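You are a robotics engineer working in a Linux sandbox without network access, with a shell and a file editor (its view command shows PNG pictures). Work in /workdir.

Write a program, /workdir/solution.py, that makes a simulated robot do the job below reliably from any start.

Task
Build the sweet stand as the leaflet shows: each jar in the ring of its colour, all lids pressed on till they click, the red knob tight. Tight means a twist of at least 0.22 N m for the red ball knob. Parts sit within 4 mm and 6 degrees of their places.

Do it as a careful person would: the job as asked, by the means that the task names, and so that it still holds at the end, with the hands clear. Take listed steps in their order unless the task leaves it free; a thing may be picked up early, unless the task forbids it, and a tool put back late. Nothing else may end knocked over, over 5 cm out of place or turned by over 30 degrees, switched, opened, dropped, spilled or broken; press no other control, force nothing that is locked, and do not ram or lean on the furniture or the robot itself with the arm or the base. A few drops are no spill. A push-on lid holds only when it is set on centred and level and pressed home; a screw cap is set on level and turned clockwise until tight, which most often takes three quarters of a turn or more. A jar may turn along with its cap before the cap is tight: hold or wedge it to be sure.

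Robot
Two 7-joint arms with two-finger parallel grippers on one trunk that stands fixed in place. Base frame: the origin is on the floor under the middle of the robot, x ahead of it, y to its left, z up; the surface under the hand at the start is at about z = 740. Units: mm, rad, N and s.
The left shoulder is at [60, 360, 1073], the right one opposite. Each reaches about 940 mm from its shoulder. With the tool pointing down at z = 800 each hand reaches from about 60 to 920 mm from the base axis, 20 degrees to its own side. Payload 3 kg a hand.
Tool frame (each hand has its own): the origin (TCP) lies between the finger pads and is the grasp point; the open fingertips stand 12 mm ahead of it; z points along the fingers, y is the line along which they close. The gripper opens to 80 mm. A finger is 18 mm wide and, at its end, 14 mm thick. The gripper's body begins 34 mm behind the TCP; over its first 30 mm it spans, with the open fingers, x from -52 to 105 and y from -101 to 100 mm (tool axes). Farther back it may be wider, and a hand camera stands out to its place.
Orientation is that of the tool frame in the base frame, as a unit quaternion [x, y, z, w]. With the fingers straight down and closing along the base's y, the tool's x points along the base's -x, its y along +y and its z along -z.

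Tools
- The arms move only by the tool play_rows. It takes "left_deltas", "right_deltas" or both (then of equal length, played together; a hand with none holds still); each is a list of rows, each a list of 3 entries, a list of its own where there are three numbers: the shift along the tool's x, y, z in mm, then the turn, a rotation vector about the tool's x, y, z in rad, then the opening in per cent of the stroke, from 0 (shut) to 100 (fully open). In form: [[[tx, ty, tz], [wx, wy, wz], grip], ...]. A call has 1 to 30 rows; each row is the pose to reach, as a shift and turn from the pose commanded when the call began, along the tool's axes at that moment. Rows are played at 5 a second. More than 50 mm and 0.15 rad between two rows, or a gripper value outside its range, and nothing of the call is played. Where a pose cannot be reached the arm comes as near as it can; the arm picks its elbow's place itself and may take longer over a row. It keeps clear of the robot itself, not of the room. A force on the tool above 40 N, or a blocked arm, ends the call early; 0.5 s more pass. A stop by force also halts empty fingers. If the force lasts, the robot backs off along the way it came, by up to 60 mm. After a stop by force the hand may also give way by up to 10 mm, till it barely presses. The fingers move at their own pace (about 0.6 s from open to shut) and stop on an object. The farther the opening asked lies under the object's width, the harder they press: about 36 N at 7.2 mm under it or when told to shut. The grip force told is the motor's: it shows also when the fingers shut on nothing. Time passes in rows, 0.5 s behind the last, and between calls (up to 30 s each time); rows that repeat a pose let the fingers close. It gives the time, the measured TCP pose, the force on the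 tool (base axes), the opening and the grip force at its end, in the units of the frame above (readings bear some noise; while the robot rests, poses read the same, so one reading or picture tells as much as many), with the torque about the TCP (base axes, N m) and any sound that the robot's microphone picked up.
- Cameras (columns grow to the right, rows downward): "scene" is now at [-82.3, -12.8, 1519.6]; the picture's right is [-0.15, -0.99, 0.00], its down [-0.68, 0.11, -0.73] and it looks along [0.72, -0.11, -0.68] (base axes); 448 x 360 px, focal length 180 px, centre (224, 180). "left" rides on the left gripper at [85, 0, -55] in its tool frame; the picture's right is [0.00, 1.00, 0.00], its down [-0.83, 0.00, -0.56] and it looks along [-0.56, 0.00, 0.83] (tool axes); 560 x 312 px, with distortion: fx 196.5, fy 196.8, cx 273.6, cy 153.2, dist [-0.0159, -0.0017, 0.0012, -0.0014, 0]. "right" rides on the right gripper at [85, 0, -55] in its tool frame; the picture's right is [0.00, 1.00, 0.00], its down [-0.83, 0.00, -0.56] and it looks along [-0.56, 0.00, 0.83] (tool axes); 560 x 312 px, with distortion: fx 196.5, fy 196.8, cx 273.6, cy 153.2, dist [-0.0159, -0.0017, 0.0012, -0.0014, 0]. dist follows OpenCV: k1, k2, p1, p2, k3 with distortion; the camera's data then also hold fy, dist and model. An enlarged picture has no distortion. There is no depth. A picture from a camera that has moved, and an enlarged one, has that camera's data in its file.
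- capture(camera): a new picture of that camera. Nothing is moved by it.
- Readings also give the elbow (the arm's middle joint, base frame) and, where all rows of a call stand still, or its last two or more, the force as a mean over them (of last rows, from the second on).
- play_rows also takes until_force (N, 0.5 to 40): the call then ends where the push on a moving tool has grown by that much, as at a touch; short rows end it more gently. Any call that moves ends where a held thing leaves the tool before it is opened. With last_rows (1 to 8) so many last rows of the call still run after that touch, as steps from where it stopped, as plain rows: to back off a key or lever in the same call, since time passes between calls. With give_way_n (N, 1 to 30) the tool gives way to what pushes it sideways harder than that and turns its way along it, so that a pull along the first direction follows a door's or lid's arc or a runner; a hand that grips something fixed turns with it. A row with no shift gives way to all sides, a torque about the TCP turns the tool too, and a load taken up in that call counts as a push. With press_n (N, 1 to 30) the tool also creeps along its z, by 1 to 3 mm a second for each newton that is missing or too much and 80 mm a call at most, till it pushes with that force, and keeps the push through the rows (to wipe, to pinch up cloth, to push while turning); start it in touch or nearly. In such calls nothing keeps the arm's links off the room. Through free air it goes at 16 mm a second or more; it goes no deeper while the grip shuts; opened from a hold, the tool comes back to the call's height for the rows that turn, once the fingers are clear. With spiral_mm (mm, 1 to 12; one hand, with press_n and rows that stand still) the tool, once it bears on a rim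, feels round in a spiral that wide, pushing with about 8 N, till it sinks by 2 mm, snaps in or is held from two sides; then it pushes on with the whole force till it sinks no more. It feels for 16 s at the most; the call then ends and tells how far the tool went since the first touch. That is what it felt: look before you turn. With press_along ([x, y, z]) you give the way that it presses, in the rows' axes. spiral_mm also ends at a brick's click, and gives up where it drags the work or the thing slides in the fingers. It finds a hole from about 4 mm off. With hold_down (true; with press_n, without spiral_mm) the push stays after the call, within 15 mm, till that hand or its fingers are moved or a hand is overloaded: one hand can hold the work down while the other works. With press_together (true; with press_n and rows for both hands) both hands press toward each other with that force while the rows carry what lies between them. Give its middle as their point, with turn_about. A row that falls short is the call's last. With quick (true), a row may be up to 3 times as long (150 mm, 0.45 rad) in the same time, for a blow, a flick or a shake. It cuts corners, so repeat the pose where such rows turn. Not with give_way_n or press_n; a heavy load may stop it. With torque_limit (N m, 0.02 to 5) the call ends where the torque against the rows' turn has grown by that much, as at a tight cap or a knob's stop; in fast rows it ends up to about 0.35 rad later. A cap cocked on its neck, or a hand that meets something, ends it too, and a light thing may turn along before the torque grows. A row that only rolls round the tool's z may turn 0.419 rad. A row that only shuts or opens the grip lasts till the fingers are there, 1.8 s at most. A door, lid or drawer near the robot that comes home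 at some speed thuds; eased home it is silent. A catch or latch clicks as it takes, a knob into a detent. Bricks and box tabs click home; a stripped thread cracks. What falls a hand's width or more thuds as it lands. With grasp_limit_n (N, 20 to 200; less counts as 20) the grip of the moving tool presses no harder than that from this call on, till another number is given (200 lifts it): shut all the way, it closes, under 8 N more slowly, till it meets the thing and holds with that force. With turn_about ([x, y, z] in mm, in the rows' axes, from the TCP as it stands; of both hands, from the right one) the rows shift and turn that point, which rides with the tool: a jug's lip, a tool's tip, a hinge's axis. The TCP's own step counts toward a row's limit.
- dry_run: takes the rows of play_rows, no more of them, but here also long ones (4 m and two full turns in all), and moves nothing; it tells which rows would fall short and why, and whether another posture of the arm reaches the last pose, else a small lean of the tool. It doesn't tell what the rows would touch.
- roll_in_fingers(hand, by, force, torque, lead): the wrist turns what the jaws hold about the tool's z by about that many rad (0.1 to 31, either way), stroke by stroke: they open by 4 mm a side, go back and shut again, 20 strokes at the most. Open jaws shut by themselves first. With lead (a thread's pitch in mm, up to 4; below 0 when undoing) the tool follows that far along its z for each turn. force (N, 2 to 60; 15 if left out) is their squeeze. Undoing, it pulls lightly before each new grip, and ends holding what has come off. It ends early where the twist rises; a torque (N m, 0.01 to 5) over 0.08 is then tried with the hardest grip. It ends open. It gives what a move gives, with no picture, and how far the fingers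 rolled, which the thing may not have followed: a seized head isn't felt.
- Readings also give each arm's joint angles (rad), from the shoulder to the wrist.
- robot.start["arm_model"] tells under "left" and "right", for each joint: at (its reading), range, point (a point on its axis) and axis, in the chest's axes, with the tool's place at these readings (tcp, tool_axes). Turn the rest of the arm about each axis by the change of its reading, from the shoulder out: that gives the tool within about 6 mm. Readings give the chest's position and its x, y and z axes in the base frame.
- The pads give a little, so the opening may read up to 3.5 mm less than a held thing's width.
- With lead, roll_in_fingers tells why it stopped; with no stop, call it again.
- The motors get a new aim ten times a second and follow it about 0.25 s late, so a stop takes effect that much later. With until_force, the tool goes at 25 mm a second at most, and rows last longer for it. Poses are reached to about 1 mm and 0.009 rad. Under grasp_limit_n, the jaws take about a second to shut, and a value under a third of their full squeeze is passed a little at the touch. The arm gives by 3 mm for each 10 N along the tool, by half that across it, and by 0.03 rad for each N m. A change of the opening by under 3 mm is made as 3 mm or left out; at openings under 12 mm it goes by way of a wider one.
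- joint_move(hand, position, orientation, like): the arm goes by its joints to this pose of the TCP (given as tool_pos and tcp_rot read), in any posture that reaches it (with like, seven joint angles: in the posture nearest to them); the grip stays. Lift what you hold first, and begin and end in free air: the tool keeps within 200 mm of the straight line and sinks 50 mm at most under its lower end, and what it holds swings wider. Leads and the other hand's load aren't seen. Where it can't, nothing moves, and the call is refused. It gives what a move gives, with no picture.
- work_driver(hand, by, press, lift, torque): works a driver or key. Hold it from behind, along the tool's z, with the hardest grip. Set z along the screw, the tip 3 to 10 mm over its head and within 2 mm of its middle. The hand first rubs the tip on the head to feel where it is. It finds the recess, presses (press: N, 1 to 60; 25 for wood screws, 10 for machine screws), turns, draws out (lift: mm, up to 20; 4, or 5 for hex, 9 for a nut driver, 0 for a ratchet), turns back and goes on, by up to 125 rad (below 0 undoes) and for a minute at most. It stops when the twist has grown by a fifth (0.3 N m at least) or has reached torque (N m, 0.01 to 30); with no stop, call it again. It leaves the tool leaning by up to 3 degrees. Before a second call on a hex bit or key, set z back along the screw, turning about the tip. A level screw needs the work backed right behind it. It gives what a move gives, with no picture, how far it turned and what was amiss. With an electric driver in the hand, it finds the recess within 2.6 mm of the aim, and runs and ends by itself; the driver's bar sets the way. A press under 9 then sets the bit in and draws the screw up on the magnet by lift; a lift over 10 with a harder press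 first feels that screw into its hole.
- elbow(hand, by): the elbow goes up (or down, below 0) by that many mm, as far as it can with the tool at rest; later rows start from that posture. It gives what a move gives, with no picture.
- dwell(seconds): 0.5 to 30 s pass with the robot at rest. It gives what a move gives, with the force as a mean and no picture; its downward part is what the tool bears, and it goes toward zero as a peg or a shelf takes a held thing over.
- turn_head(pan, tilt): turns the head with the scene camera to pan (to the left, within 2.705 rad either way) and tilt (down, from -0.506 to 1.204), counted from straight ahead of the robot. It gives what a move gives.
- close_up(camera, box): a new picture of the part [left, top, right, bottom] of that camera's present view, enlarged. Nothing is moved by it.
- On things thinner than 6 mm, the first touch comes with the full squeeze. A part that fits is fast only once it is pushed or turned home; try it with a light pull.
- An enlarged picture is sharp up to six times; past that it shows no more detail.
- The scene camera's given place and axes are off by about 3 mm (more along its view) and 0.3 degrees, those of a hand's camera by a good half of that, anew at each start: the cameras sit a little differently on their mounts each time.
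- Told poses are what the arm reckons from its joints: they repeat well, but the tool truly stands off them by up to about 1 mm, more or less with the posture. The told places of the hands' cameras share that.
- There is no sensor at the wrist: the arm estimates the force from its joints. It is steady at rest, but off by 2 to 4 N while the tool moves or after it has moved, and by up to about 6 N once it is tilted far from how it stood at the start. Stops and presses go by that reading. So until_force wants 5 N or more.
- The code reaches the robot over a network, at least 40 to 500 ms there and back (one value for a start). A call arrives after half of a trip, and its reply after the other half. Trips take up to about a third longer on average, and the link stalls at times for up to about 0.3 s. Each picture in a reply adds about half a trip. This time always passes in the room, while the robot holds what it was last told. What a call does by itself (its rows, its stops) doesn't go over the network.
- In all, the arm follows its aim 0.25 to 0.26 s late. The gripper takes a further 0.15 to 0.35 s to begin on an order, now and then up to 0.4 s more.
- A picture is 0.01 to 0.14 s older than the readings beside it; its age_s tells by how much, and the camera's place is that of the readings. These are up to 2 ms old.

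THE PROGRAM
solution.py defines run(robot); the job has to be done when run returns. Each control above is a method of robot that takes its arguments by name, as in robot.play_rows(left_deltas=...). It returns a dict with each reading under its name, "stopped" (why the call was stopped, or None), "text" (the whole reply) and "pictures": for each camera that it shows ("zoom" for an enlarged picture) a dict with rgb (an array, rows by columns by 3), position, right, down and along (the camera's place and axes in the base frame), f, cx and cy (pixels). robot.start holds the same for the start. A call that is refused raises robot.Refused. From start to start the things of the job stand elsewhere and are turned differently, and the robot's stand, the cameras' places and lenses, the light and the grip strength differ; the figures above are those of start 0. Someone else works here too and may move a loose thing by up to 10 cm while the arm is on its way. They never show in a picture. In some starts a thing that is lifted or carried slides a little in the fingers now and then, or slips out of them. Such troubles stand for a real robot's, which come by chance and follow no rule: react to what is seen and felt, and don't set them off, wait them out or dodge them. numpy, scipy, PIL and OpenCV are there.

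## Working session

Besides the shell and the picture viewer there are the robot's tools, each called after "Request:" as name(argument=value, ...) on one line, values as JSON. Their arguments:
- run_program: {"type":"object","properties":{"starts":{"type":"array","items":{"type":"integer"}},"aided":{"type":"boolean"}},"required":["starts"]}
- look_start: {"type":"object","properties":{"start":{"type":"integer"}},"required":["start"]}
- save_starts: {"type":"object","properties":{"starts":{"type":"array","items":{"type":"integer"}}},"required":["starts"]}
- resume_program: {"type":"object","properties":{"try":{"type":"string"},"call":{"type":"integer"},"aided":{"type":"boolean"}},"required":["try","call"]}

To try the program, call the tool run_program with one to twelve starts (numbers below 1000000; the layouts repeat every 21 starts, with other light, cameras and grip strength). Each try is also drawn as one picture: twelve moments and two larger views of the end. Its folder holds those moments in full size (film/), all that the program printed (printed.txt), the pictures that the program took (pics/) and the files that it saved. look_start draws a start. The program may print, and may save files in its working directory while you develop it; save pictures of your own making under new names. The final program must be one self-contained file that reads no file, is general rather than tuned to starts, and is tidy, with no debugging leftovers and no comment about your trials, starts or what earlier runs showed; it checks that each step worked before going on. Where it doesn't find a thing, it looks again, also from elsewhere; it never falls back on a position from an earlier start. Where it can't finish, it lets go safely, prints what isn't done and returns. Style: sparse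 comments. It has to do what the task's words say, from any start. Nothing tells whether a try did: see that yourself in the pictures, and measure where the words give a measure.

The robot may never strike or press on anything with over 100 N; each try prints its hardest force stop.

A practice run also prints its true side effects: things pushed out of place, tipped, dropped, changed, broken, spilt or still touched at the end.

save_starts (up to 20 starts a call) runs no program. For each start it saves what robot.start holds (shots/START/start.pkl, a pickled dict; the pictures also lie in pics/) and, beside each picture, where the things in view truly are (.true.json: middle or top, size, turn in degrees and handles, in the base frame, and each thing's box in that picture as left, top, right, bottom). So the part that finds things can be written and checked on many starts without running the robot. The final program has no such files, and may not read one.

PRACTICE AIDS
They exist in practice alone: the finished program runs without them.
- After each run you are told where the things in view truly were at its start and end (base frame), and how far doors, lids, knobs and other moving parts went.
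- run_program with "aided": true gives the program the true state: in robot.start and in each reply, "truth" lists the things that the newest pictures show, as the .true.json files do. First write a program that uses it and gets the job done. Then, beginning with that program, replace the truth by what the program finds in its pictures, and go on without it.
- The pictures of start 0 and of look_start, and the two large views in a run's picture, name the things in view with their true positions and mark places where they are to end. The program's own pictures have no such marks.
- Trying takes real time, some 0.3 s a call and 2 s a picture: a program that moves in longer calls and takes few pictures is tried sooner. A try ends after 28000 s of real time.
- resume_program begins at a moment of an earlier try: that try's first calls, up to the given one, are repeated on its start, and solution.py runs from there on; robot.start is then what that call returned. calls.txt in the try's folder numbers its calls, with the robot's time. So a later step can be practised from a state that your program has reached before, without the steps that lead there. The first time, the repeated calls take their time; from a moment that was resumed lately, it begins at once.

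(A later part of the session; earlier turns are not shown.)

View /workdir/runs/021_start7/film.png

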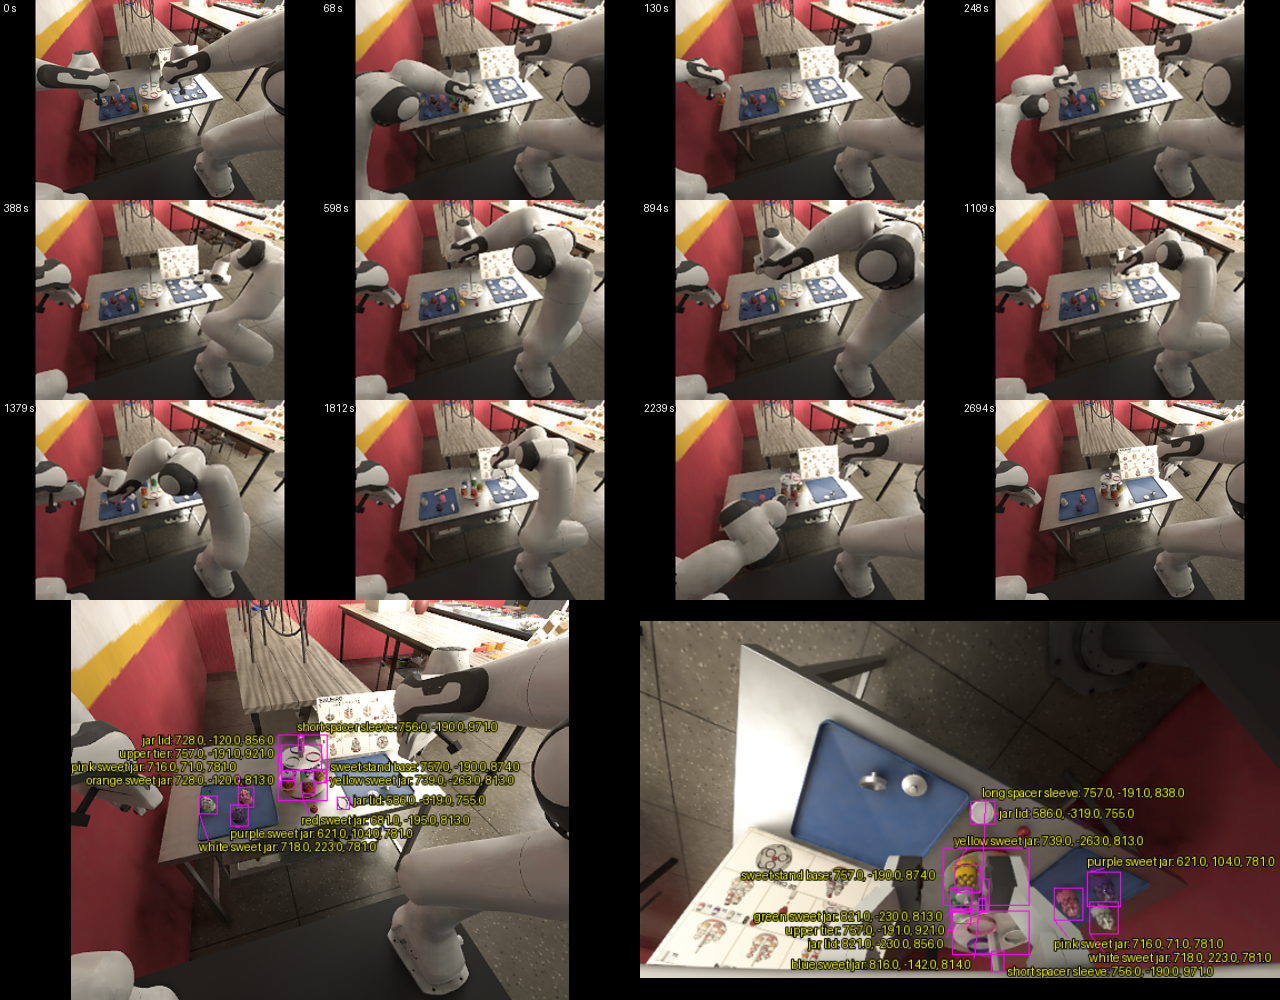

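```bash
cd /workdir; cat build.sh; wc -l src/*.py; cat src/a_kin.py src/b_move.py
```

```text
#!/bin/sh
cd /workdir
cat src/[a-f]_*.py > solution.py
[ "$1" = log ] && cat src/z_log.py >> solution.py
python3 -c "import ast;ast.parse(open('/workdir/solution.py').read())" && wc solution.py
  155 src/a_kin.py
  259 src/b_move.py
  202 src/c_see.py
  157 src/d_parts.py
  146 src/e_survey.py
  696 src/f_job.py
   69 src/z_log.py
 1684 total
"""Builds the sweet stand: jars, lids, sleeves, upper tier and knob, in the order of the leaflet."""
from contextlib import suppress
from functools import cache
from itertools import chain
from typing import NamedTuple

import cv2
import numpy as np
from scipy.optimize import linear_sum_assignment
from scipy.signal import fftconvolve
from scipy.sparse.csgraph import dijkstra
from scipy.spatial.transform import Rotation

UP = np.array([0.0, 0.0, 1.0])
DEG = np.pi / 180
TABLE = 740.0
WALL_Y = 505.0
TRAY_SIZE = np.array([317.0, 308.0])
PAD, CAMERA = np.array([0.0, 0.0, 6.0]), np.array([85.0, 0.0, -54.5])
YAWS = np.arange(-180, 180, 5) * DEG


def rot_z(a):
    c, s, o = np.cos(a), np.sin(a), np.zeros(np.shape(a))
    return np.moveaxis(np.array([[c, -s, o], [s, c, o], [o, o, o + 1]]), (0, 1), (-2, -1))


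def rot_y(a):
    c, s, o = np.cos(a), np.sin(a), np.zeros(np.shape(a))
    return np.moveaxis(np.array([[c, o, s], [o, o + 1, o], [-s, o, c]]), (0, 1), (-2, -1))


def attitude(yaw, pitch):
    """Tool axes with level jaws; the camera faces along yaw and the fingers lean that way by pitch."""
    return rot_z(yaw) @ rot_y(np.pi - np.asarray(pitch, float))


def wrap(a):
    return (a + np.pi) % (2 * np.pi) - np.pi


def apply(R, v):
    return (R @ np.asarray(v, float)[..., None])[..., 0]


def norm(v):
    return np.linalg.norm(v, axis=-1)


def unit(v):
    return v / norm(v)[..., None]


def polar(r, azimuth, z):
    return np.array([r * np.cos(azimuth * DEG), r * np.sin(azimuth * DEG), z])


def heading(R):
    return np.arctan2(R[..., 1, 0] - R[..., 0, 1], R[..., 0, 0] + R[..., 1, 1])


def tilt(R):
    return np.arccos(np.clip(R[..., 2, 2], -1, 1))


class Kinematics:
    """Closed-form model of one arm; the left arm is the mirror image of the right one."""
    UPPER, FORE, HAND = np.array([82.5, 0, 316]), np.array([-82.5, 0, 384]), np.array([-88.0, 0, 207])

    def __init__(self, side, start):
        model = start['arm_model'][side]
        self.limits = np.array(model['range'])
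        self.shoulder = np.array(model['point'][0]) + start['chest position']
        self.mirror = np.array([1, -1 if side == 'left' else 1, 1])

    def forward(self, q):
        """TCP, tool axes, and the arm's links as balls (centre, radius)."""
        q = np.moveaxis(np.asarray(q, float), -1, 0)
        R3 = rot_z(q[0]) @ rot_y(q[1]) @ rot_z(q[2])
        R4 = R3 @ rot_y(q[3])
        R5 = R4 @ rot_z(q[4])
        R6 = R5 @ rot_y(q[5])
        elbow = R3 @ self.UPPER
        wrist = elbow + R4 @ self.FORE
        links = [(elbow, 85), (elbow / 2, 70)]
        links += [(wrist + R5 @ [0, y, -z], r) for y, z, r in (
            (-10, 0, 52), (35, 0, 54), (82, 0, 50), (82, 50, 42), (76, 100, 42), (55, 150, 48),
            (20, 200, 56), (0, 260, 62), (0, 330, 66))]
        links += [(wrist + R6 @ [-44, 0, 0], 50)]
        centres = np.stack([c for c, _ in links], -2) * self.mirror + self.shoulder
        tcp = (wrist + R6 @ self.HAND) * self.mirror + self.shoulder
        return tcp, R6 @ rot_z(q[6]) * np.outer(self.mirror, self.mirror), centres, np.array([r for _, r in links])

    def inverse(self, p, R, q7):
        """Joint angles with the elbow up for a given last joint; NaN where the pose is out of reach."""
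        R6 = R * np.outer(self.mirror, self.mirror) @ rot_z(-q7)
        wrist = (p - self.shoulder) * self.mirror - R6 @ self.HAND
        a, b = norm(self.UPPER), norm(self.FORE)
        straight = np.arctan2(82.5, 316) + np.arctan2(82.5, 384)
        with np.errstate(invalid='ignore'):
            q4 = straight + np.arccos((norm(wrist) ** 2 - a * a - b * b) / (2 * a * b))
            v4 = rot_y(-q4) @ self.UPPER + self.FORE
            v6 = apply(np.swapaxes(R6, -1, -2), wrist)
            spread = np.arccos(v4[..., 2] / np.hypot(v6[..., 0], v6[..., 2]))
        found = []
        for sign in (1, -1):
            q6 = wrap(sign * spread - np.arctan2(v6[..., 0], v6[..., 2]) - 1) + 1
            u = apply(rot_y(q6), v6)
            q5 = wrap(np.arctan2(0, v4[..., 0]) - np.arctan2(u[..., 1], u[..., 0]))
            R3 = R6 @ rot_y(-q6) @ rot_z(-q5) @ rot_y(-q4)
            for s in (1, -1):
                q1 = np.arctan2(s * R3[..., 1, 2], s * R3[..., 0, 2])
                q3 = np.arctan2(s * R3[..., 2, 1], -s * R3[..., 2, 0])
                q2 = s * np.arccos(np.clip(R3[..., 2, 2], -1, 1))
                found.append(np.stack([q1, q2, q3, q4, q5, q6, q7 + 0 * q1], -1))
        return np.stack(found, -2)

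    def margin(self, q):
        return np.nan_to_num(np.minimum(q - self.limits[:, 0], self.limits[:, 1] - q).min(-1), nan=-1)


def box_balls(xs, ys, zs, r, step):
    axes = [np.linspace(lo + r, hi - r, max(1, int(np.ceil((hi - lo - 2 * r) / step)) + 1)) for lo, hi in (xs, ys, zs)]
    grid = np.stack(np.meshgrid(*axes), -1).reshape(-1, 3)
    return np.c_[grid, np.full(len(grid), r)]


HAND_BALLS = np.vstack([
    box_balls((-20, 20), (-102, 102), (-46, -34), 6, 9.5),
    box_balls((-21, 21), (-104, 104), (-124, -38), 21, 20),
    box_balls((-53, -31), (-16, 16), (-100, -46), 4, 8),
    box_balls((75, 107), (-14, 14), (-82, -48), 10, 8),
    [[x, 0, -95 + (x - 30) * 0.55, 6] for x in range(30, 80, 8)],
    [[0, y, -135, 26] for y in (-68, -45, 45, 68)],
    [[0, 0, -z, 46] for z in range(135, 270, 22)],
    [[0, 0, -100, 34]]])
SIGHT_BALLS = np.c_[np.linspace(CAMERA, 3 * PAD, 12)[:9], np.zeros(9)]


def hand_balls(opening):
    finger = [[x, y, z, r] for x in (-5, 5) for y, z, r in (
        (4, 8, 4.5), (10, 8, 4.5), (4, 0, 4.5), (10, 0, 4.5), (14, -8, 5), (18, -16, 5), (21, -23, 5), (20, -31, 6))]
    finger = np.array(finger) + [0, opening / 2, 0, 0]
    return np.vstack([finger, finger * [1, -1, 1, 1], HAND_BALLS])


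def gap_to(cylinders, centres, radii):
    """Least distance from balls to upright cylinders given as rows of x, y, radius, bottom, top."""
    gap = np.full(centres.shape[:-2], 500.0)
    for x, y, r, z0, z1 in cylinders:
        side = np.hypot(centres[..., 0] - x, centres[..., 1] - y) - r
        end = np.abs(centres[..., 2] - (z0 + z1) / 2) - (z1 - z0) / 2
        d = np.hypot(np.maximum(side, 0), np.maximum(end, 0)) + np.minimum(np.maximum(side, end), 0)
        gap = np.minimum(gap, (d - radii).min(-1))
    return gap


class Trouble(Exception):
    """A step did not work as planned."""


class Refusal(Trouble):
    """The robot would not make a move."""


class Tray(NamedTuple):
    middle: np.ndarray
    yaw: float

    def depth(self, points):
        """How far inside the rim these points lie."""
        return (TRAY_SIZE / 2 - abs((points[..., :2] - self.middle) @ rot_z(self.yaw)[:2, :2])).min(-1)


def floor_at(points, trays):
    return TABLE + 4 * np.any([tray.depth(points) > 0 for tray in trays], 0)


class Space:
    """What the arms keep clear of: upright cylinders, the table and trays, the wall on the left and the leaflet."""

    def __init__(self, cylinders, trays):
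        self.cylinders, self.trays = cylinders, trays
        self.leaflet_x = trays[1].middle[0] + 180 if trays else 860

    def gap(self, centres, radii):
        x, y, z = np.moveaxis(centres, -1, 0)
        leaflet = np.maximum(np.maximum(0.92 * (self.leaflet_x - x) + 0.39 * (z - TABLE), y + 235), z - 1010)
        room = (np.minimum(leaflet, WALL_Y - y) - radii).min(-1)
        return np.minimum(room, gap_to(self.cylinders, centres, radii))

    def tool_gap(self, p, R, balls):
        """Gap of tool-borne balls to all things, and their height over table and trays."""
        centres, radii = p[..., None, :] + balls[:, :3] @ np.swapaxes(R, -1, -2), balls[:, 3]
        floor = TABLE + 0 * radii
        for tray in self.trays:
            depth = tray.depth(centres)
            floor = np.maximum(floor, TABLE + np.where(abs(depth - 3) < radii + 7, 12, 4 * (depth > 0)))
        return self.gap(centres, radii), (centres[..., 2] - radii - floor).min(-1)


class Stance(NamedTuple):
    """How the hand stands before it comes straight down."""
    R: np.ndarray
    posture: np.ndarray


def shortfall(value, wanted):
    return np.maximum(0, 1 - value / wanted) ** 2


class Arm:
    LAST_JOINT = np.arange(-3.5, 1.95, 0.04)

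    def __init__(self, robot, side):
        self.robot, self.side = robot, side
        self.kin = Kinematics(side, robot.start)
        self.grip = 100.0
        self.mount = np.zeros(3)
        self.parked = False
        self.way_out = None
        self.heard = ''
        self.rng = np.random.default_rng(0)
        self.hold(None)
        self.read(robot.start)

    def hold(self, part, foot=None, axes=None):
        """Notes what is in the hand, with its foot and axes in the tool frame."""
        self.held, self.foot, self.axes, self.load = part, foot, axes, np.zeros((0, 4))
        if part:
            balls = part.balls()
            self.load = np.c_[foot + balls[:, :3] @ axes.T, balls[:, 3]]

    def foot_pos(self):
        return self.p + self.R @ self.foot

    def slack(self):
        """How far the held part can slide down before it is lost."""
        return self.held.height + 9 - (PAD - self.foot) @ self.axes[:, 2]

    def read(self, reply):
        self.p = np.array(reply[self.side + '_tool_pos'], float)
        self.R = Rotation.from_quat(reply[self.side + '_tcp_rot']).as_matrix()
        self.q = np.array(reply[self.side + '_joint angles'], float)
        self.force = np.array(reply[self.side + '_wrist_force'], float)
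        self.opening = reply[self.side + '_opening']
        self.heard += ' '.join(line for line in reply['text'].splitlines() if line.startswith('heard'))
        part = self.held
        if part:
            part.pos, part.R = self.foot_pos(), self.R @ self.axes
            if self.opening < 8:
                part.astray, part.misses = True, part.misses + 1
                self.hold(None)
                raise Trouble(f'the {part.name} slipped out')
        return reply

    def call(self, tool, **arguments):
        try:
            return self.read(tool(**arguments))
        except self.robot.Refused as refusal:
            raise Refusal(f'{self.side} arm: {refusal}') from None

    def cylinders(self):
        _, _, centres, radii = self.kin.forward(self.q)
        hand = np.array([[0, y, -70, 60] for y in (-60, 0, 60)] + [[0, 0, 0, 55], [80, 0, -65, 35], [0, 0, -200, 60]])
        centres, radii = np.vstack([centres, self.p + hand[:, :3] @ self.R.T]), np.r_[radii, hand[:, 3]]
        return [(x, y, r + 20, z - r - 20, z + r + 20) for (x, y, z), r in zip(centres, radii)]

    def play(self, rows, **options):
        rows = [[np.asarray(t, float).tolist(), np.asarray(w, float).tolist(), self.grip] for t, w in rows]
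        return self.call(self.robot.play_rows, **{self.side + '_deltas': rows}, **options)

    def stay(self, rows=2, **options):
        return self.play([(np.zeros(3), np.zeros(3))] * rows, **options)

    def jaws(self, opening):
        self.grip = float(np.clip(opening / 0.8, 0, 100))
        self.stay()

    def slide(self, shift, step=15.0, **options):
        """Straight move by a shift in base axes."""
        n = int(np.clip(np.ceil(norm(shift) / step), 1, 30))
        return self.play([(self.R.T @ shift * k / n, np.zeros(3)) for k in range(1, n + 1)], **options)

    def roll(self, angle, **options):
        n = int(np.clip(np.ceil(abs(angle) / 0.14), 1, 30))
        return self.play([(np.zeros(3), angle * k / n * UP) for k in range(1, n + 1)], **options)

    def jump(self, p, R, like=None):
        like = self.q if like is None else like
        reply = self.call(self.robot.joint_move, hand=self.side, position=np.asarray(p).tolist(), like=like.tolist(),
                          orientation=Rotation.from_matrix(R).as_quat().tolist())
        if reply['stopped']:
            raise Trouble(f'{self.side} arm {reply["stopped"]}')

    def swing(self, q, halvings=2):
        try:
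            self.jump(*self.kin.forward(q)[:2], q)
        except Refusal:
            if not halvings:
                raise
            self.swing((self.q + q) / 2, halvings - 1)
            self.swing(q, halvings - 1)

    def back_out(self):
        """Rises straight to the height from which the hand came down."""
        if self.way_out is not None and self.way_out > self.p[2] + 2:
            if self.slide((self.way_out - self.p[2]) * UP, 10)['stopped']:
                self.stay()
                raise Trouble(f'the {self.side} hand was stopped on its way up')
        self.way_out = None

    def postures(self, p, R):
        q = self.kin.inverse(p, R, self.LAST_JOINT).reshape(-1, 7)
        q = q[self.kin.margin(q) > 0.06]
        return q[(q[:, 3] > 0.68) & (np.abs(q[:, 0]) < 1.9) & (q[:, 1] > -0.9) & (np.abs(q[:, 2]) < 2.0)]

    def nearest(self, p, R, like):
        q = self.postures(p, R)
        return q[norm(q - like).argmin()] if len(q) else None

    def strain(self, q, space):
        """Cost of postures: near things, near the joints' ends, stretched or with the elbow swung far out."""
        _, _, centres, radii = self.kin.forward(q)
        gap = np.minimum(space.gap(centres, radii), (centres[..., 2] - radii).min(-1) - TABLE - 20)
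        cost = (3 * shortfall(gap, 45) + shortfall(self.kin.margin(q), 0.35) + shortfall(q[..., 3] - 0.6, 0.35)
                + 0.03 * (q[..., 4] ** 2 + q[..., 2] ** 2) + 0.004 * q[..., 6] ** 2)
        return np.where((gap > 8) & (centres[..., 0, 2] > np.minimum(1080, centres[..., 2, 2] + 110)), cost, np.inf)

    def approaches(self, point, pitch, opening, rise, space):
        """For each yaw, the cost and the stance of coming straight down till the pads are at point."""
        R, balls = attitude(YAWS, pitch + 0 * YAWS), hand_balls(opening)
        low = point - R @ PAD
        heights = np.linspace(0, rise, int(rise / 22) + 2)
        gap, floor = space.tool_gap(low + heights[:, None, None] * UP, R, balls)
        gap, floor = gap.min(0), floor.min(0)
        blind = shortfall(np.maximum(space.tool_gap(low, R, SIGHT_BALLS)[0], 0), 14)
        costs, stances = np.full(len(YAWS), np.inf), [None] * len(YAWS)
        for i in np.flatnonzero((gap > 3.5) & (floor > 0.5)):
            q = self.postures(low[i], R[i])
            high = self.postures(low[i] + rise * UP, R[i])
            if len(q) and len(high):
                apart = norm(q[:, None] - high)
                cost = np.maximum(self.strain(q, space), self.strain(high, space)[apart.argmin(1)])
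                cost += 0.3 * np.maximum(0, apart.min(1) - rise / 150) ** 2
                costs[i] = cost.min() + 3 * shortfall(gap[i], 25) + blind[i]
                stances[i] = Stance(R[i], high[apart[cost.argmin()].argmin()])
        return costs, stances

    def gaps(self, q, space):
        p, R, centres, radii = self.kin.forward(q)
        gap, floor = space.tool_gap(p, R, np.vstack([hand_balls(self.opening), self.load]))
        links = np.minimum(space.gap(centres, radii), (centres[..., 2] - radii).min(-1) - TABLE - 12)
        gap = np.minimum(np.minimum(gap, floor), links - 8)
        if self.held:
            gap = np.where(tilt(R @ self.axes) < max(12 * DEG, tilt(self.R @ self.axes) + 8 * DEG), gap, -50)
        return gap, p

    def route(self, goal, space):
        """Postures to pass on the way to goal, from a lazily checked roadmap."""
        ends = np.array([self.q, goal])
        end_gap, end_p = self.gaps(ends, space)
        end_R = self.kin.forward(ends)[1]
        yaw = np.arctan2(-end_R[:, 0, 1], end_R[:, 1, 1])
        pitch = np.arctan2(-end_R[:, 2, 0], -end_R[:, 2, 2])

        def clear(a, b):
            n = int(max(np.abs(b - a)[:4].max() / 0.025, np.abs(b - a).max() / 0.07)) + 3
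            gap, p = self.gaps(np.linspace(a, b, n), space)
            wanted = (end_gap - 2.5 + 0.12 * norm(p[:, None] - end_p)).min(1)
            return (gap >= np.minimum(wanted, 20)).all()

        nodes, checked = list(ends), {}
        for spread in (0, 40, 70, 110, 150, 200):
            for k in range(24 if spread else 0):
                t = (0, 1)[k % 2] if k < 8 else self.rng.random()
                like = ends[0] + t * (ends[1] - ends[0])
                p = end_p[0] + t * (end_p[1] - end_p[0]) + self.rng.normal(0, spread * (0.3 if k < 8 else 1), 3)
                p[2] = max(p[2], end_p[:, 2].min()) + self.rng.random() * 1.5 * spread
                turn = wrap(yaw[1] - yaw[0] - (ends[0, 6] - ends[1, 6]) * self.kin.mirror[1])
                turn += (ends[0, 6] - ends[1, 6]) * self.kin.mirror[1]
                facing = yaw[0] + t * turn + self.rng.normal(0, spread / 250)
                q = self.nearest(p, attitude(facing, pitch[0] + t * (pitch[1] - pitch[0])), like)
                if q is not None and self.gaps(q, space)[0] > min(22, end_gap.min() + 5):
                    nodes.append(q)
            weight = norm((np.array(nodes)[:, None] - nodes) * [1.5, 1.5, 1, 1.5, 0.7, 0.7, 0.4]) + 0.3
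            for (i, j), ok in checked.items():
                weight[i, j] = weight[j, i] = weight[i, j] if ok else 0
            for _ in range(150):
                before = dijkstra(weight, indices=1, return_predecessors=True)[1]
                if before[0] < 0:
                    break
                path = [0]
                while path[-1] != 1:
                    path.append(before[path[-1]])
                for i, j in zip(path, path[1:]):
                    key = (min(i, j), max(i, j))
                    if key not in checked:
                        checked[key] = clear(nodes[i], nodes[j])
                    if not checked[key]:
                        weight[i, j] = weight[j, i] = 0
                        break
                else:
                    return [nodes[i] for i in path]
        raise Trouble(f'no free way for the {self.side} arm')

    def travel(self, goal, space):
        path = self.route(goal, space)
        self.parked = False
        for a, b in zip(path, path[1:]):
            length = norm(np.diff(self.kin.forward(np.array([a, b]))[0], axis=0))[0]
            n = int(max(length / 300, np.abs(b - a)[:6].max() / 1.2)) + 1
            for q in np.linspace(a, b, n + 1)[1:]:
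                self.swing(q)
```

```bash
cd /workdir; cat src/c_see.py src/d_parts.py
```

```text
# Colours are differences of the logarithms of red, green and blue from their mean.
COLOURS = {'red': (0.56, -0.25, -0.31), 'orange': (0.56, -0.02, -0.54), 'yellow': (0.44, 0.21, -0.65),
           'green': (-0.13, 0.33, -0.20), 'blue': (-0.28, -0.05, 0.33), 'purple': (0.06, -0.24, 0.18),
           'pink': (0.30, -0.22, -0.08), 'white': (0.05, 0.01, -0.06)}
TRAY_COLOUR = np.array([-0.25, 0.0, 0.25])
LIGHT, ANY = np.full(3, 0.58), np.zeros(3)
PICTURE, FOCAL = np.array([560.0, 312.0]), 196.5
CAMERA_AXES = np.array([[0, 1, 0], [-0.827, 0, -0.5622], [-0.5622, 0, 0.827]]).T
X, Y, Z, _, _, TURN = np.diag([1, 1, 1, DEG, DEG, DEG])


def tone(colour):
    """The mix of channels in which a colour stands out from both table and tray."""
    return LIGHT if colour == 'white' else unit(COLOURS[colour] - TRAY_COLOUR / 2)


# An outline is rows of point, tangent, outward direction and the tone that falls off outward (ANY: not known).
def arc(eye, centre, r, mix, part=0, inner=False, out=None):
    """A level circle; part 1 is its half that faces the eye, -1 the other half."""
    a = np.linspace(0, 2 * np.pi, int(24 + 1.2 * r), endpoint=False)
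    radial = np.stack([np.cos(a), np.sin(a), 0 * a], 1)
    points = centre + r * radial
    out = (-radial if inner else radial) if out is None else out
    rows = np.stack(np.broadcast_arrays(points, np.cross(UP, radial), out, mix), 1)
    return rows[part * ((eye - points) * radial).sum(1) >= 0]


def line(a, b, out, mix, step=2.0):
    points = np.linspace(a, b, int(norm(np.subtract(b, a)) / step) + 3)[1:-1]
    return np.stack(np.broadcast_arrays(points, unit(np.subtract(b, a)), np.array(out, float), mix), 1)


def flanks(eye, r, z0, z1, mix):
    """The two straight edges that an upright cylinder shows."""
    if np.hypot(*eye[:2]) < r + 0.12 * abs(eye[2] - z0):
        return np.zeros((0, 4, 3))
    heading, spread = np.arctan2(eye[1], eye[0]), np.arccos(r / np.hypot(*eye[:2]))
    outs = [np.array([np.cos(a), np.sin(a), 0]) for a in (heading - spread, heading + spread)]
    return np.vstack([line(r * out + z0 * UP, r * out + z1 * UP, out, mix, 2 + (z1 - z0) / 40) for out in outs])


def ball(eye, centre, r, squash):
    sight = (eye - centre) / [1, 1, squash]
    turn = Rotation.align_vectors([sight], [UP])[0].as_matrix()
    rows = arc(eye, r * r / norm(sight) * UP, r * np.sqrt(1 - (r / norm(sight)) ** 2), ANY)
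    rows[:, :3] = rows[:, :3] @ turn.T * [1, 1, squash]
    rows[:, 0] += centre
    return rows


def ring(eye, foot, colour):
    mix, top = tone(colour), foot + RING_HEIGHT * UP
    return np.vstack([arc(eye, foot + UP, 30.8, mix, 1), arc(eye, top, 31.3, mix, -1),
                      arc(eye, top, 27.5, mix, 1, True), arc(eye, foot + 2.5 * UP, 27.6, mix, -1, True)])


def hidden(points, eye, cylinders):
    """Which points lie behind upright cylinders."""
    x, y, r, z0, z1 = np.reshape(cylinders, (-1, 5)).T[..., None]
    (px, py, pz), (dx, dy, dz) = points.T, (eye - points).T + 1e-9
    low, high = np.clip((z0 - pz) / dz, 0, 1), np.clip((z1 - pz) / dz, 0, 1)
    t = np.clip(((x - px) * dx + (y - py) * dy) / (dx ** 2 + dy ** 2), np.minimum(low, high), np.maximum(low, high))
    return ((np.hypot(x - px - t * dx, y - py - t * dy) < r) & (low != high)).any(0)


class View:
    """An enlarged picture of a hand's camera; mount is how far the camera sits off its told place, in tool axes."""

    def __init__(self, picture, mount):
        self.axes = np.array([picture[key] for key in ('right', 'down', 'along')]).T
        self.R = self.axes @ CAMERA_AXES.T
        self.p = picture['position'] - self.R @ CAMERA
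        self.eye = picture['position'] + self.R @ mount
        self.f, self.centre = picture['f'], np.array([picture['cx'], picture['cy']]) - 0.5
        self.tones = np.log(cv2.GaussianBlur(picture['rgb'].astype(np.float32), (0, 0), 1.1) + 15)
        self.slopes = [cv2.Scharr(self.tones, -1, dx, 1 - dx, scale=1 / 32) for dx in (1, 0)]
        self.free = np.zeros(self.tones.shape[:2], np.float32)
        self.free[3:-3, 3:-3] = 1

    def project(self, points):
        d = (points - self.eye) @ self.axes
        return self.centre + self.f * d[..., :2] / np.maximum(d[..., 2:], 1)

    def cover_hand(self, opening):
        """Marks where the fingers and the gripper's body block the view."""
        sections = [(9.5, -1.5, 14, 13), (9.5, -1.5, 14, -6), (11, 5, 25, -16), (15, 8, 30, -34)]
        solids = [[(x, side * (opening / 2 + y), z) for width, inner, outer, z in pair for x in (-width, width) for y in (inner, outer)]
                  for pair in zip(sections, sections[1:]) for side in (1, -1)]
        solids += [[(x, y, z) for x in (-21, 21) for y in (-104, 104) for z in (-33, -60)]]
        for corners in solids:
            pixels = self.project(self.p + np.array(corners) @ self.R.T).round().astype(np.int32)
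            cv2.fillConvexPoly(self.free, cv2.convexHull(pixels), 0)

    @staticmethod
    def sample(image, pixels):
        grid = pixels.astype(np.float32).reshape(-1, pixels.shape[-2], 2)
        return cv2.remap(image, grid, None, cv2.INTER_LINEAR).reshape(pixels.shape[:-1] + image.shape[2:])

    def contrast(self, pixels, normals, mix):
        """Steepness of the picture across and along edges."""
        gx, gy = (self.sample(slope, pixels) for slope in self.slopes)
        nx, ny = normals[:, :1], normals[:, 1:]
        across, along = -gx * nx - gy * ny, gx * ny - gy * nx
        known = mix.any(1)
        return [np.where(known, (g * mix).sum(-1), norm(g)) for g in (across, along)]

    def agreement(self, pixels, normals, mix):
        across, along = self.contrast(pixels, normals, mix)
        return (np.maximum(across, 0) ** 2 - along ** 2) / (across ** 2 + along ** 2 + 0.015 ** 2)

    def edges(self, outline, pos, R, blockers):
        """The visible part of an outline at a pose: points, pixels, normals in the picture and tones."""
        rows = outline(R.T @ (self.eye - pos))
        points, tangents, outs = pos + rows[:, 0] @ R.T, rows[:, 1] @ R.T, rows[:, 2] @ R.T
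        pixels = self.project(points)
        normals = unit(self.project(points + 0.1 * tangents) - pixels)[:, ::-1] * [1, -1]
        normals *= np.sign(((self.project(points + 0.1 * outs) - pixels) * normals).sum(1))[:, None]
        seen = (self.sample(self.free, pixels) > 0.9) & ~hidden(points, self.eye, blockers)
        return points[seen], pixels[seen], normals[seen], rows[seen, 3]

    def offsets(self, pixels, normals, mix, reach):
        """How far out along the normals the picture's edges lie, and how sure each is."""
        steps = np.arange(-reach, reach + 0.1, 0.5)
        across, along = self.contrast(pixels + steps[:, None, None] * normals, normals, mix)
        peak = (across[1:-1] >= across[:-2]) & (across[1:-1] > across[2:]) & (across[1:-1] > 1.5 * abs(along[1:-1]))
        merit = peak * np.sqrt(np.maximum(across[1:-1], 0)) * np.exp(-(steps[1:-1, None] / reach) ** 2)
        k, i = merit.argmax(0) + 1, np.arange(len(pixels))
        before, top, after = across[k - 1, i], across[k, i], across[k + 1, i]
        fine = np.clip((before - after) / np.minimum(4 * (before - 2 * top + after), -1e-9), -0.25, 0.25)
        return steps[k] + fine, (merit.max(0) > 0) * top ** 2 / (top ** 2 + 0.015 ** 2)


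class Fit(NamedTuple):
    pos: np.ndarray
    R: np.ndarray
    share: float  # of the visible outline that lies on edges
    points: int = 0  # of the outline that are visible


def turn_about(point, axis):
    return DEG * np.r_[np.cross(point, axis), axis]


def match(views, outline, pos, R, motions, spans, blockers=()):
    """Fits an outline to pictures. Each motion is a shift and a turn about pos, searched within its span."""
    motions, spans = np.array(motions, float), np.array(spans, float)

    def linearise():
        for view in views:
            points, pixels, normals, mix = view.edges(outline, pos, R, blockers)
            if len(points):
                moved = points + 0.01 * (motions[:, None, :3] + np.cross(motions[:, None, 3:], points - pos))
                yield view, pixels, normals, mix, (view.project(moved) - pixels) / 0.01

    def move(amounts):
        twist = amounts @ motions
        return pos + twist[:3], Rotation.from_rotvec(twist[3:]).as_matrix() @ R

    seen = list(linearise())
    visible = sum(len(pixels) for _, pixels, *_ in seen)
    if visible < 22:
        return Fit(pos, R, 0.0)
    rates = np.max([np.sqrt((flow ** 2).sum(2).mean(1)) for *_, flow in seen], 0)
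    counts = (spans * rates / 2.2).astype(int)
    while np.prod(2 * counts + 1) > 9000:
        counts[counts.argmax()] -= 1
    grid = np.stack(np.meshgrid(*[np.arange(-n, n + 1) * s / max(n, 1) for n, s in zip(counts, spans)]), -1)
    grid = grid.reshape(-1, len(spans))
    merit = sum(view.agreement(pixels + np.tensordot(grid, flow, 1), normals, mix).sum(1)
                for view, pixels, normals, mix, flow in seen)
    total = grid[(merit * (1 - 0.1 * ((grid / spans) ** 2).mean(1))).argmax()]
    pos, R = move(total)
    for reach in (4, 3, 2.5, 2.5):
        rows = [(np.einsum('kni,ni->nk', flow, normals), *view.offsets(pixels, normals, mix, reach))
                for view, pixels, normals, mix, flow in linearise()]
        if not rows:
            return Fit(pos, R, 0.0, visible)
        J, off, sure = (np.concatenate(column) for column in zip(*rows))
        step, prior = np.zeros(len(spans)), 50 / spans ** 2
        for _ in range(5):
            weight = sure / (1 + ((off - J @ step) / (0.25 * reach)) ** 2)
            step = np.linalg.solve(J.T * weight @ J + np.diag(prior), J.T * weight @ off - prior * total)
        total = total + step
        pos, R = move(step)
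    return Fit(pos, R, float((sure * (abs(off - J @ step) < 1.2)).mean()), len(off))


def pad_outline(eye):
    """Edges of the black pads of the open fingers, in the tool frame."""
    edges = [((8.8, 49.1, -4), (8.8, 49.1, 9), (0, 1, 0), -LIGHT), ((8.8, 44, 9.7), (8.8, 49, 9.7), UP, -LIGHT),
             ((8.8, 44, -5.2), (8.8, 47.8, -5.2), -UP, -LIGHT), ((-8.8, 44, -5.2), (-8.8, 47.8, -5.2), (-1, 0, 0), ANY),
             ((8.8, 47.8, -5.2), (-8.8, 47.8, -5.2), (0, 1, 0), -LIGHT)]
    return np.vstack([line(a * side, b * side, out * side, mix, 0.7) for a, b, out, mix in edges
                      for side in np.array([[1, 1, 1], [1, -1, 1]])])


def mount_from(picture):
    view = View(picture, np.zeros(3))
    fit = match([view], pad_outline, view.p, view.R, np.c_[view.R.T, np.zeros((3, 3))], (8, 6, 9))
    return view.R.T @ (view.p - fit.pos), fit.share


class Grasp(NamedTuple):
    height: float  # over the foot
    width: float
    opening: float  # on the way in

    def level(self, pitch):
        """Height of the pads; leaning fingers take hold a little higher."""
        return self.height + max(0, 9 * abs(np.sin(pitch)) + 6 * np.cos(pitch) - 7.5)


class Kind(NamedTuple):
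    shape: tuple  # cylinders as radius, bottom, top
    grasps: tuple = ()  # the surest first
    pitches: tuple = ()  # how the fingers may lean when the part is fitted
    rise: float = 0  # height over its place from which it comes straight down
    rests: tuple = ()  # how it may lie after a fall: tilt, and height of its foot
    proof: float = 0.52  # share of its outline by which it is known in a search


JAR = Kind(((27, 0, 57), (21.5, 57, 75)), (Grasp(69, 41, 56),), (0, 10, 5, 20, 30, 35), 60, ((90, 27),), 0.45)
LID = Kind(((25.5, 0, 13), (8, 13, 28)), (Grasp(20.5, 14.6, 34),), (0, 10, 5, 20, 30, 35), 50, ((141, 26), (90, 25)))
LONG = Kind(((10, 0, 125),), (Grasp(113, 19.4, 40),), (55, 60), 256, ((90, 10),))
SHORT = Kind(((10, 0, 60),), (Grasp(37, 19.4, 40), Grasp(47, 19.4, 40)), (0, 10, 20), 100, ((90, 10),))
TIER = Kind(((86, 0, 13), (12, 0, 40)), (Grasp(25, 23.7, 42),), (-45, -50, -40), 132)
KNOB = Kind(((16.5, 0, 36),), (Grasp(16, 32, 50), Grasp(21, 32, 50)), (0,), 38, ((67, 8.3),))
BASE = Kind(((112, 0, 44),))
ROD = Kind(((5, 0, 269),))
LID_RIM = Grasp(5, 50, 66)
LEANS = np.array([0, 10, 20, 30, 35, 40, -20, -30, -40, -50, -55]) * DEG

PLATE, TIER_PLATE, RING_HEIGHT, LID_SEAT, ROD_TOP = 36, 5, 8, 66, 269
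STACK = {LONG: 36, TIER: 161, SHORT: 201, KNOB: 261}
LOWER = {'blue': 36, 'green': -36, 'orange': 108, 'yellow': -108, 'red': 180}
UPPER = {'purple': 0, 'white': 120, 'pink': -120}


class Part:
    def __init__(self, name, kind, colour=None):
        self.name, self.kind, self.colour = name, kind, colour
        self.radius, self.height = kind.shape[0][0], kind.shape[-1][2]
        self.pos, self.R = None, np.eye(3)
        self.seat = None  # where it was last meant to go
        self.on_stand = False  # rides with the base
        self.fitted = False
        self.astray = False  # has to be looked for round its last place
        self.misses = 0

    def cylinders(self):
        if tilt(self.R) > 4 * DEG:
            balls = self.balls()
            return [(x, y, r + 2, z - r, z + r) for (x, y, z), r in zip(self.pos + balls[:, :3] @ self.R.T, balls[:, 3])]
        x, y, z = self.pos
        return [(x, y, r, z + z0, z + z1) for r, z0, z1 in self.kind.shape]

    def balls(self):
        rows = []
        for r, z0, z1 in self.kind.shape:
            if r < 17:
                rows += [(0, 0, z, r) for z in np.linspace(z0 + 6, z1 - 6, int((z1 - z0) / 8) + 1)]
            else:
                rows += [(*polar(r - 6, a, z), 6.5) for a in np.linspace(0, 360, int(0.6 * r), endpoint=False)
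                         for z in np.linspace(z0 + 6, z1 - 6, int((z1 - z0) / 16) + 1)]
        return np.array(rows, float)

    def lies(self):
        return tilt(self.R) > 30 * DEG

    def middle(self, fit=None):
        pose = fit or self
        return pose.pos + self.height / 2 * pose.R[:, 2]

    def grip_point(self, height):
        """Where the pads take hold; on a thin part that lies, a little over its axis."""
        return self.pos + height * self.R[:, 2] + self.lies() * max(0, 12.5 - self.radius) * UP

    def fitting_holds(self):
        """Ways to hold it for fitting, as dislike, grasp and pitch of the fingers against its axis."""
        pitches = np.array(self.kind.pitches) * DEG
        return [(1.5 * rank + (pitch - pitches[0]) ** 2 / 2, grasp, pitch)
                for rank, grasp in enumerate(self.kind.grasps) for pitch in pitches]

    def relay_holds(self):
        """The same for standing it on the table; the hand comes at a lying part from the side of its top."""
        grasps = [LID_RIM] if self.kind is LID and tilt(self.R) > 70 * DEG else self.kind.grasps
        return [(1.5 * rank + lean ** 2 / 2, grasp, lean + self.lies() * tilt(self.R) * (1 if lean < 0 else -1))
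                for rank, grasp in enumerate(grasps) for lean in LEANS]

    def reverse(self):
        self.pos, self.R = self.pos + self.height * self.R[:, 2], self.R @ rot_y(np.pi)

    def rests(self, xy, level):
        """Poses in which the part may stand or lie on a level, with its middle over xy."""
        for lean, lift in ((0, 0), *self.kind.rests):
            for turn in range(0, 360, 15 if lean or self.kind is TIER else 360):
                R = rot_z(turn * DEG) @ rot_y(lean * DEG)
                yield np.r_[xy - self.height / 2 * R[:2, 2], level + lift], R

    def stands_at(self, seat):
        return norm((self.pos - seat)[:2]) < 3.5 and abs(self.pos[2] - seat[2]) < 3.5 and tilt(self.R) < 4 * DEG

    def ring(self, colour):
        """Middle of the floor of one of this plate's rings."""
        local = polar(76, LOWER[colour], PLATE) if self.kind is BASE else polar(52, UPPER[colour], TIER_PLATE)
        return self.pos + self.R @ local

    def outline(self, eye):
        top, beside = self.height * UP, eye[2] - self.height / 2 < 0.8 * np.hypot(*eye[:2])
        if self.kind is BASE:
            rows = [arc(eye, PLATE * UP, 111.7, ANY)] + [ring(eye, polar(76, a, PLATE), c) for c, a in LOWER.items()]
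        elif self.kind is ROD:
            rows = [arc(eye, top, 2.9, ANY), flanks(eye, 4.7, ROD_TOP - 40, ROD_TOP - 11, ANY)]
        elif self.kind is TIER:
            rows = [ring(eye, polar(52, UPPER[c], TIER_PLATE), c) for c in ('purple', 'pink')]
            rows += [arc(eye, TIER_PLATE * UP, 86, ANY), arc(eye, top, 12, ANY)]
        elif self.kind is JAR:
            mix = ANY if self.colour == 'white' else tone(self.colour)
            rows = [arc(eye, 16.5 * UP, 26.8, mix, 1, out=-UP), arc(eye, 36.4 * UP, 26.8, ANY, 1), flanks(eye, 26.8, 8, 55, ANY),
                    arc(eye, 3.6 * UP, 26.8, ANY, np.sign(eye[2])), arc(eye, 74.6 * UP, 20.6, ANY, np.sign(75 - eye[2]))]
            rows += [flanks(eye, 20.6, 64, 75, ANY)] if beside else []
        elif self.kind is LID and eye[2] < 0:
            rows = [arc(eye, 0 * UP, 25, ANY), arc(eye, 0 * UP, 21.8, ANY), arc(eye, 10.7 * UP, 25.1, ANY, 1), flanks(eye, 25, 0, 11, ANY)]
        elif self.kind is LID:
            rim = arc(eye, 10.7 * UP, 25.1, ANY, int(eye[2] < 30))
            rows = [rim[~hidden(rim[:, 0], eye, [(0, 0, 8.5, 11, 28)])], arc(eye, 0.2 * UP, 25, ANY, 1),
                    flanks(eye, 25, 0, 11, ANY), arc(eye, 27.3 * UP, 7.2, ANY, -1 if eye[2] > 40 else 1)]
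        elif self.kind is KNOB:
            head, neck = ball(eye, 21 * UP, 16.7, 0.935), arc(eye, np.zeros(3), 9, ANY, 1)
            rows = [head[abs(head[:, 0, 2] - 22) < 13], neck[~hidden(neck[:, 0], eye, [(0, 0, 16, 12, 28)])]]
        else:
            rows = [flanks(eye, 10, 0, self.height, ANY), arc(eye, top, 9.9, ANY, int(eye[2] < top[2] + 15))]
            rows += [arc(eye, top, 5.4, LIGHT, inner=True)] if eye[2] > top[2] + 15 else []
            rows += [arc(eye, 0 * UP, 9.9, ANY, np.sign(eye[2]))] if beside else []
        return np.vstack(rows)

    def turning(self, R):
        """The motion of turning about the vertical, where that shows."""
        return [turn_about(self.height / 2 * R[:, 2], UP)] if self.kind in (BASE, TIER) or tilt(R) > 30 * DEG else []

    def fit(self, views, span, blockers=()):
        """Its place in these views, within span of where it is thought to be."""
        motions = [X, Y, Z, *self.turning(self.R)]
        fit = match(views, self.outline, self.pos, self.R, motions, (span, span, 3, 4)[:len(motions)], blockers)
        return fit._replace(pos=np.r_[fit.pos[:2], self.pos[2]])

    def fit_resting(self, views, pos, R, span, blockers):
        """Like fit, from any guess and with the height fixed."""
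        motions = [X, Y, *self.turning(R)]
        return match(views, self.outline, pos, R, motions, (span, span, 8)[:len(motions)], blockers)

    def fit_freely(self, views, pos, R, blockers):
        """Like fit, with height and tilt left open."""
        fit = match(views, self.outline, pos, R, [X, Y, Z], (4, 4, 6), blockers)
        turns = [turn_about(0.35 * self.height * R[:, 2], axis) for axis in R.T[:3 if self.kind is TIER else 2]]
        fit = match(views, self.outline, fit.pos, fit.R, [X, Y, *turns], [3, 3] + [14] * len(turns), blockers)
        return match(views, self.outline, fit.pos, fit.R, [X, Y, Z, *turns], [3, 3, 4] + [5] * len(turns), blockers)
```

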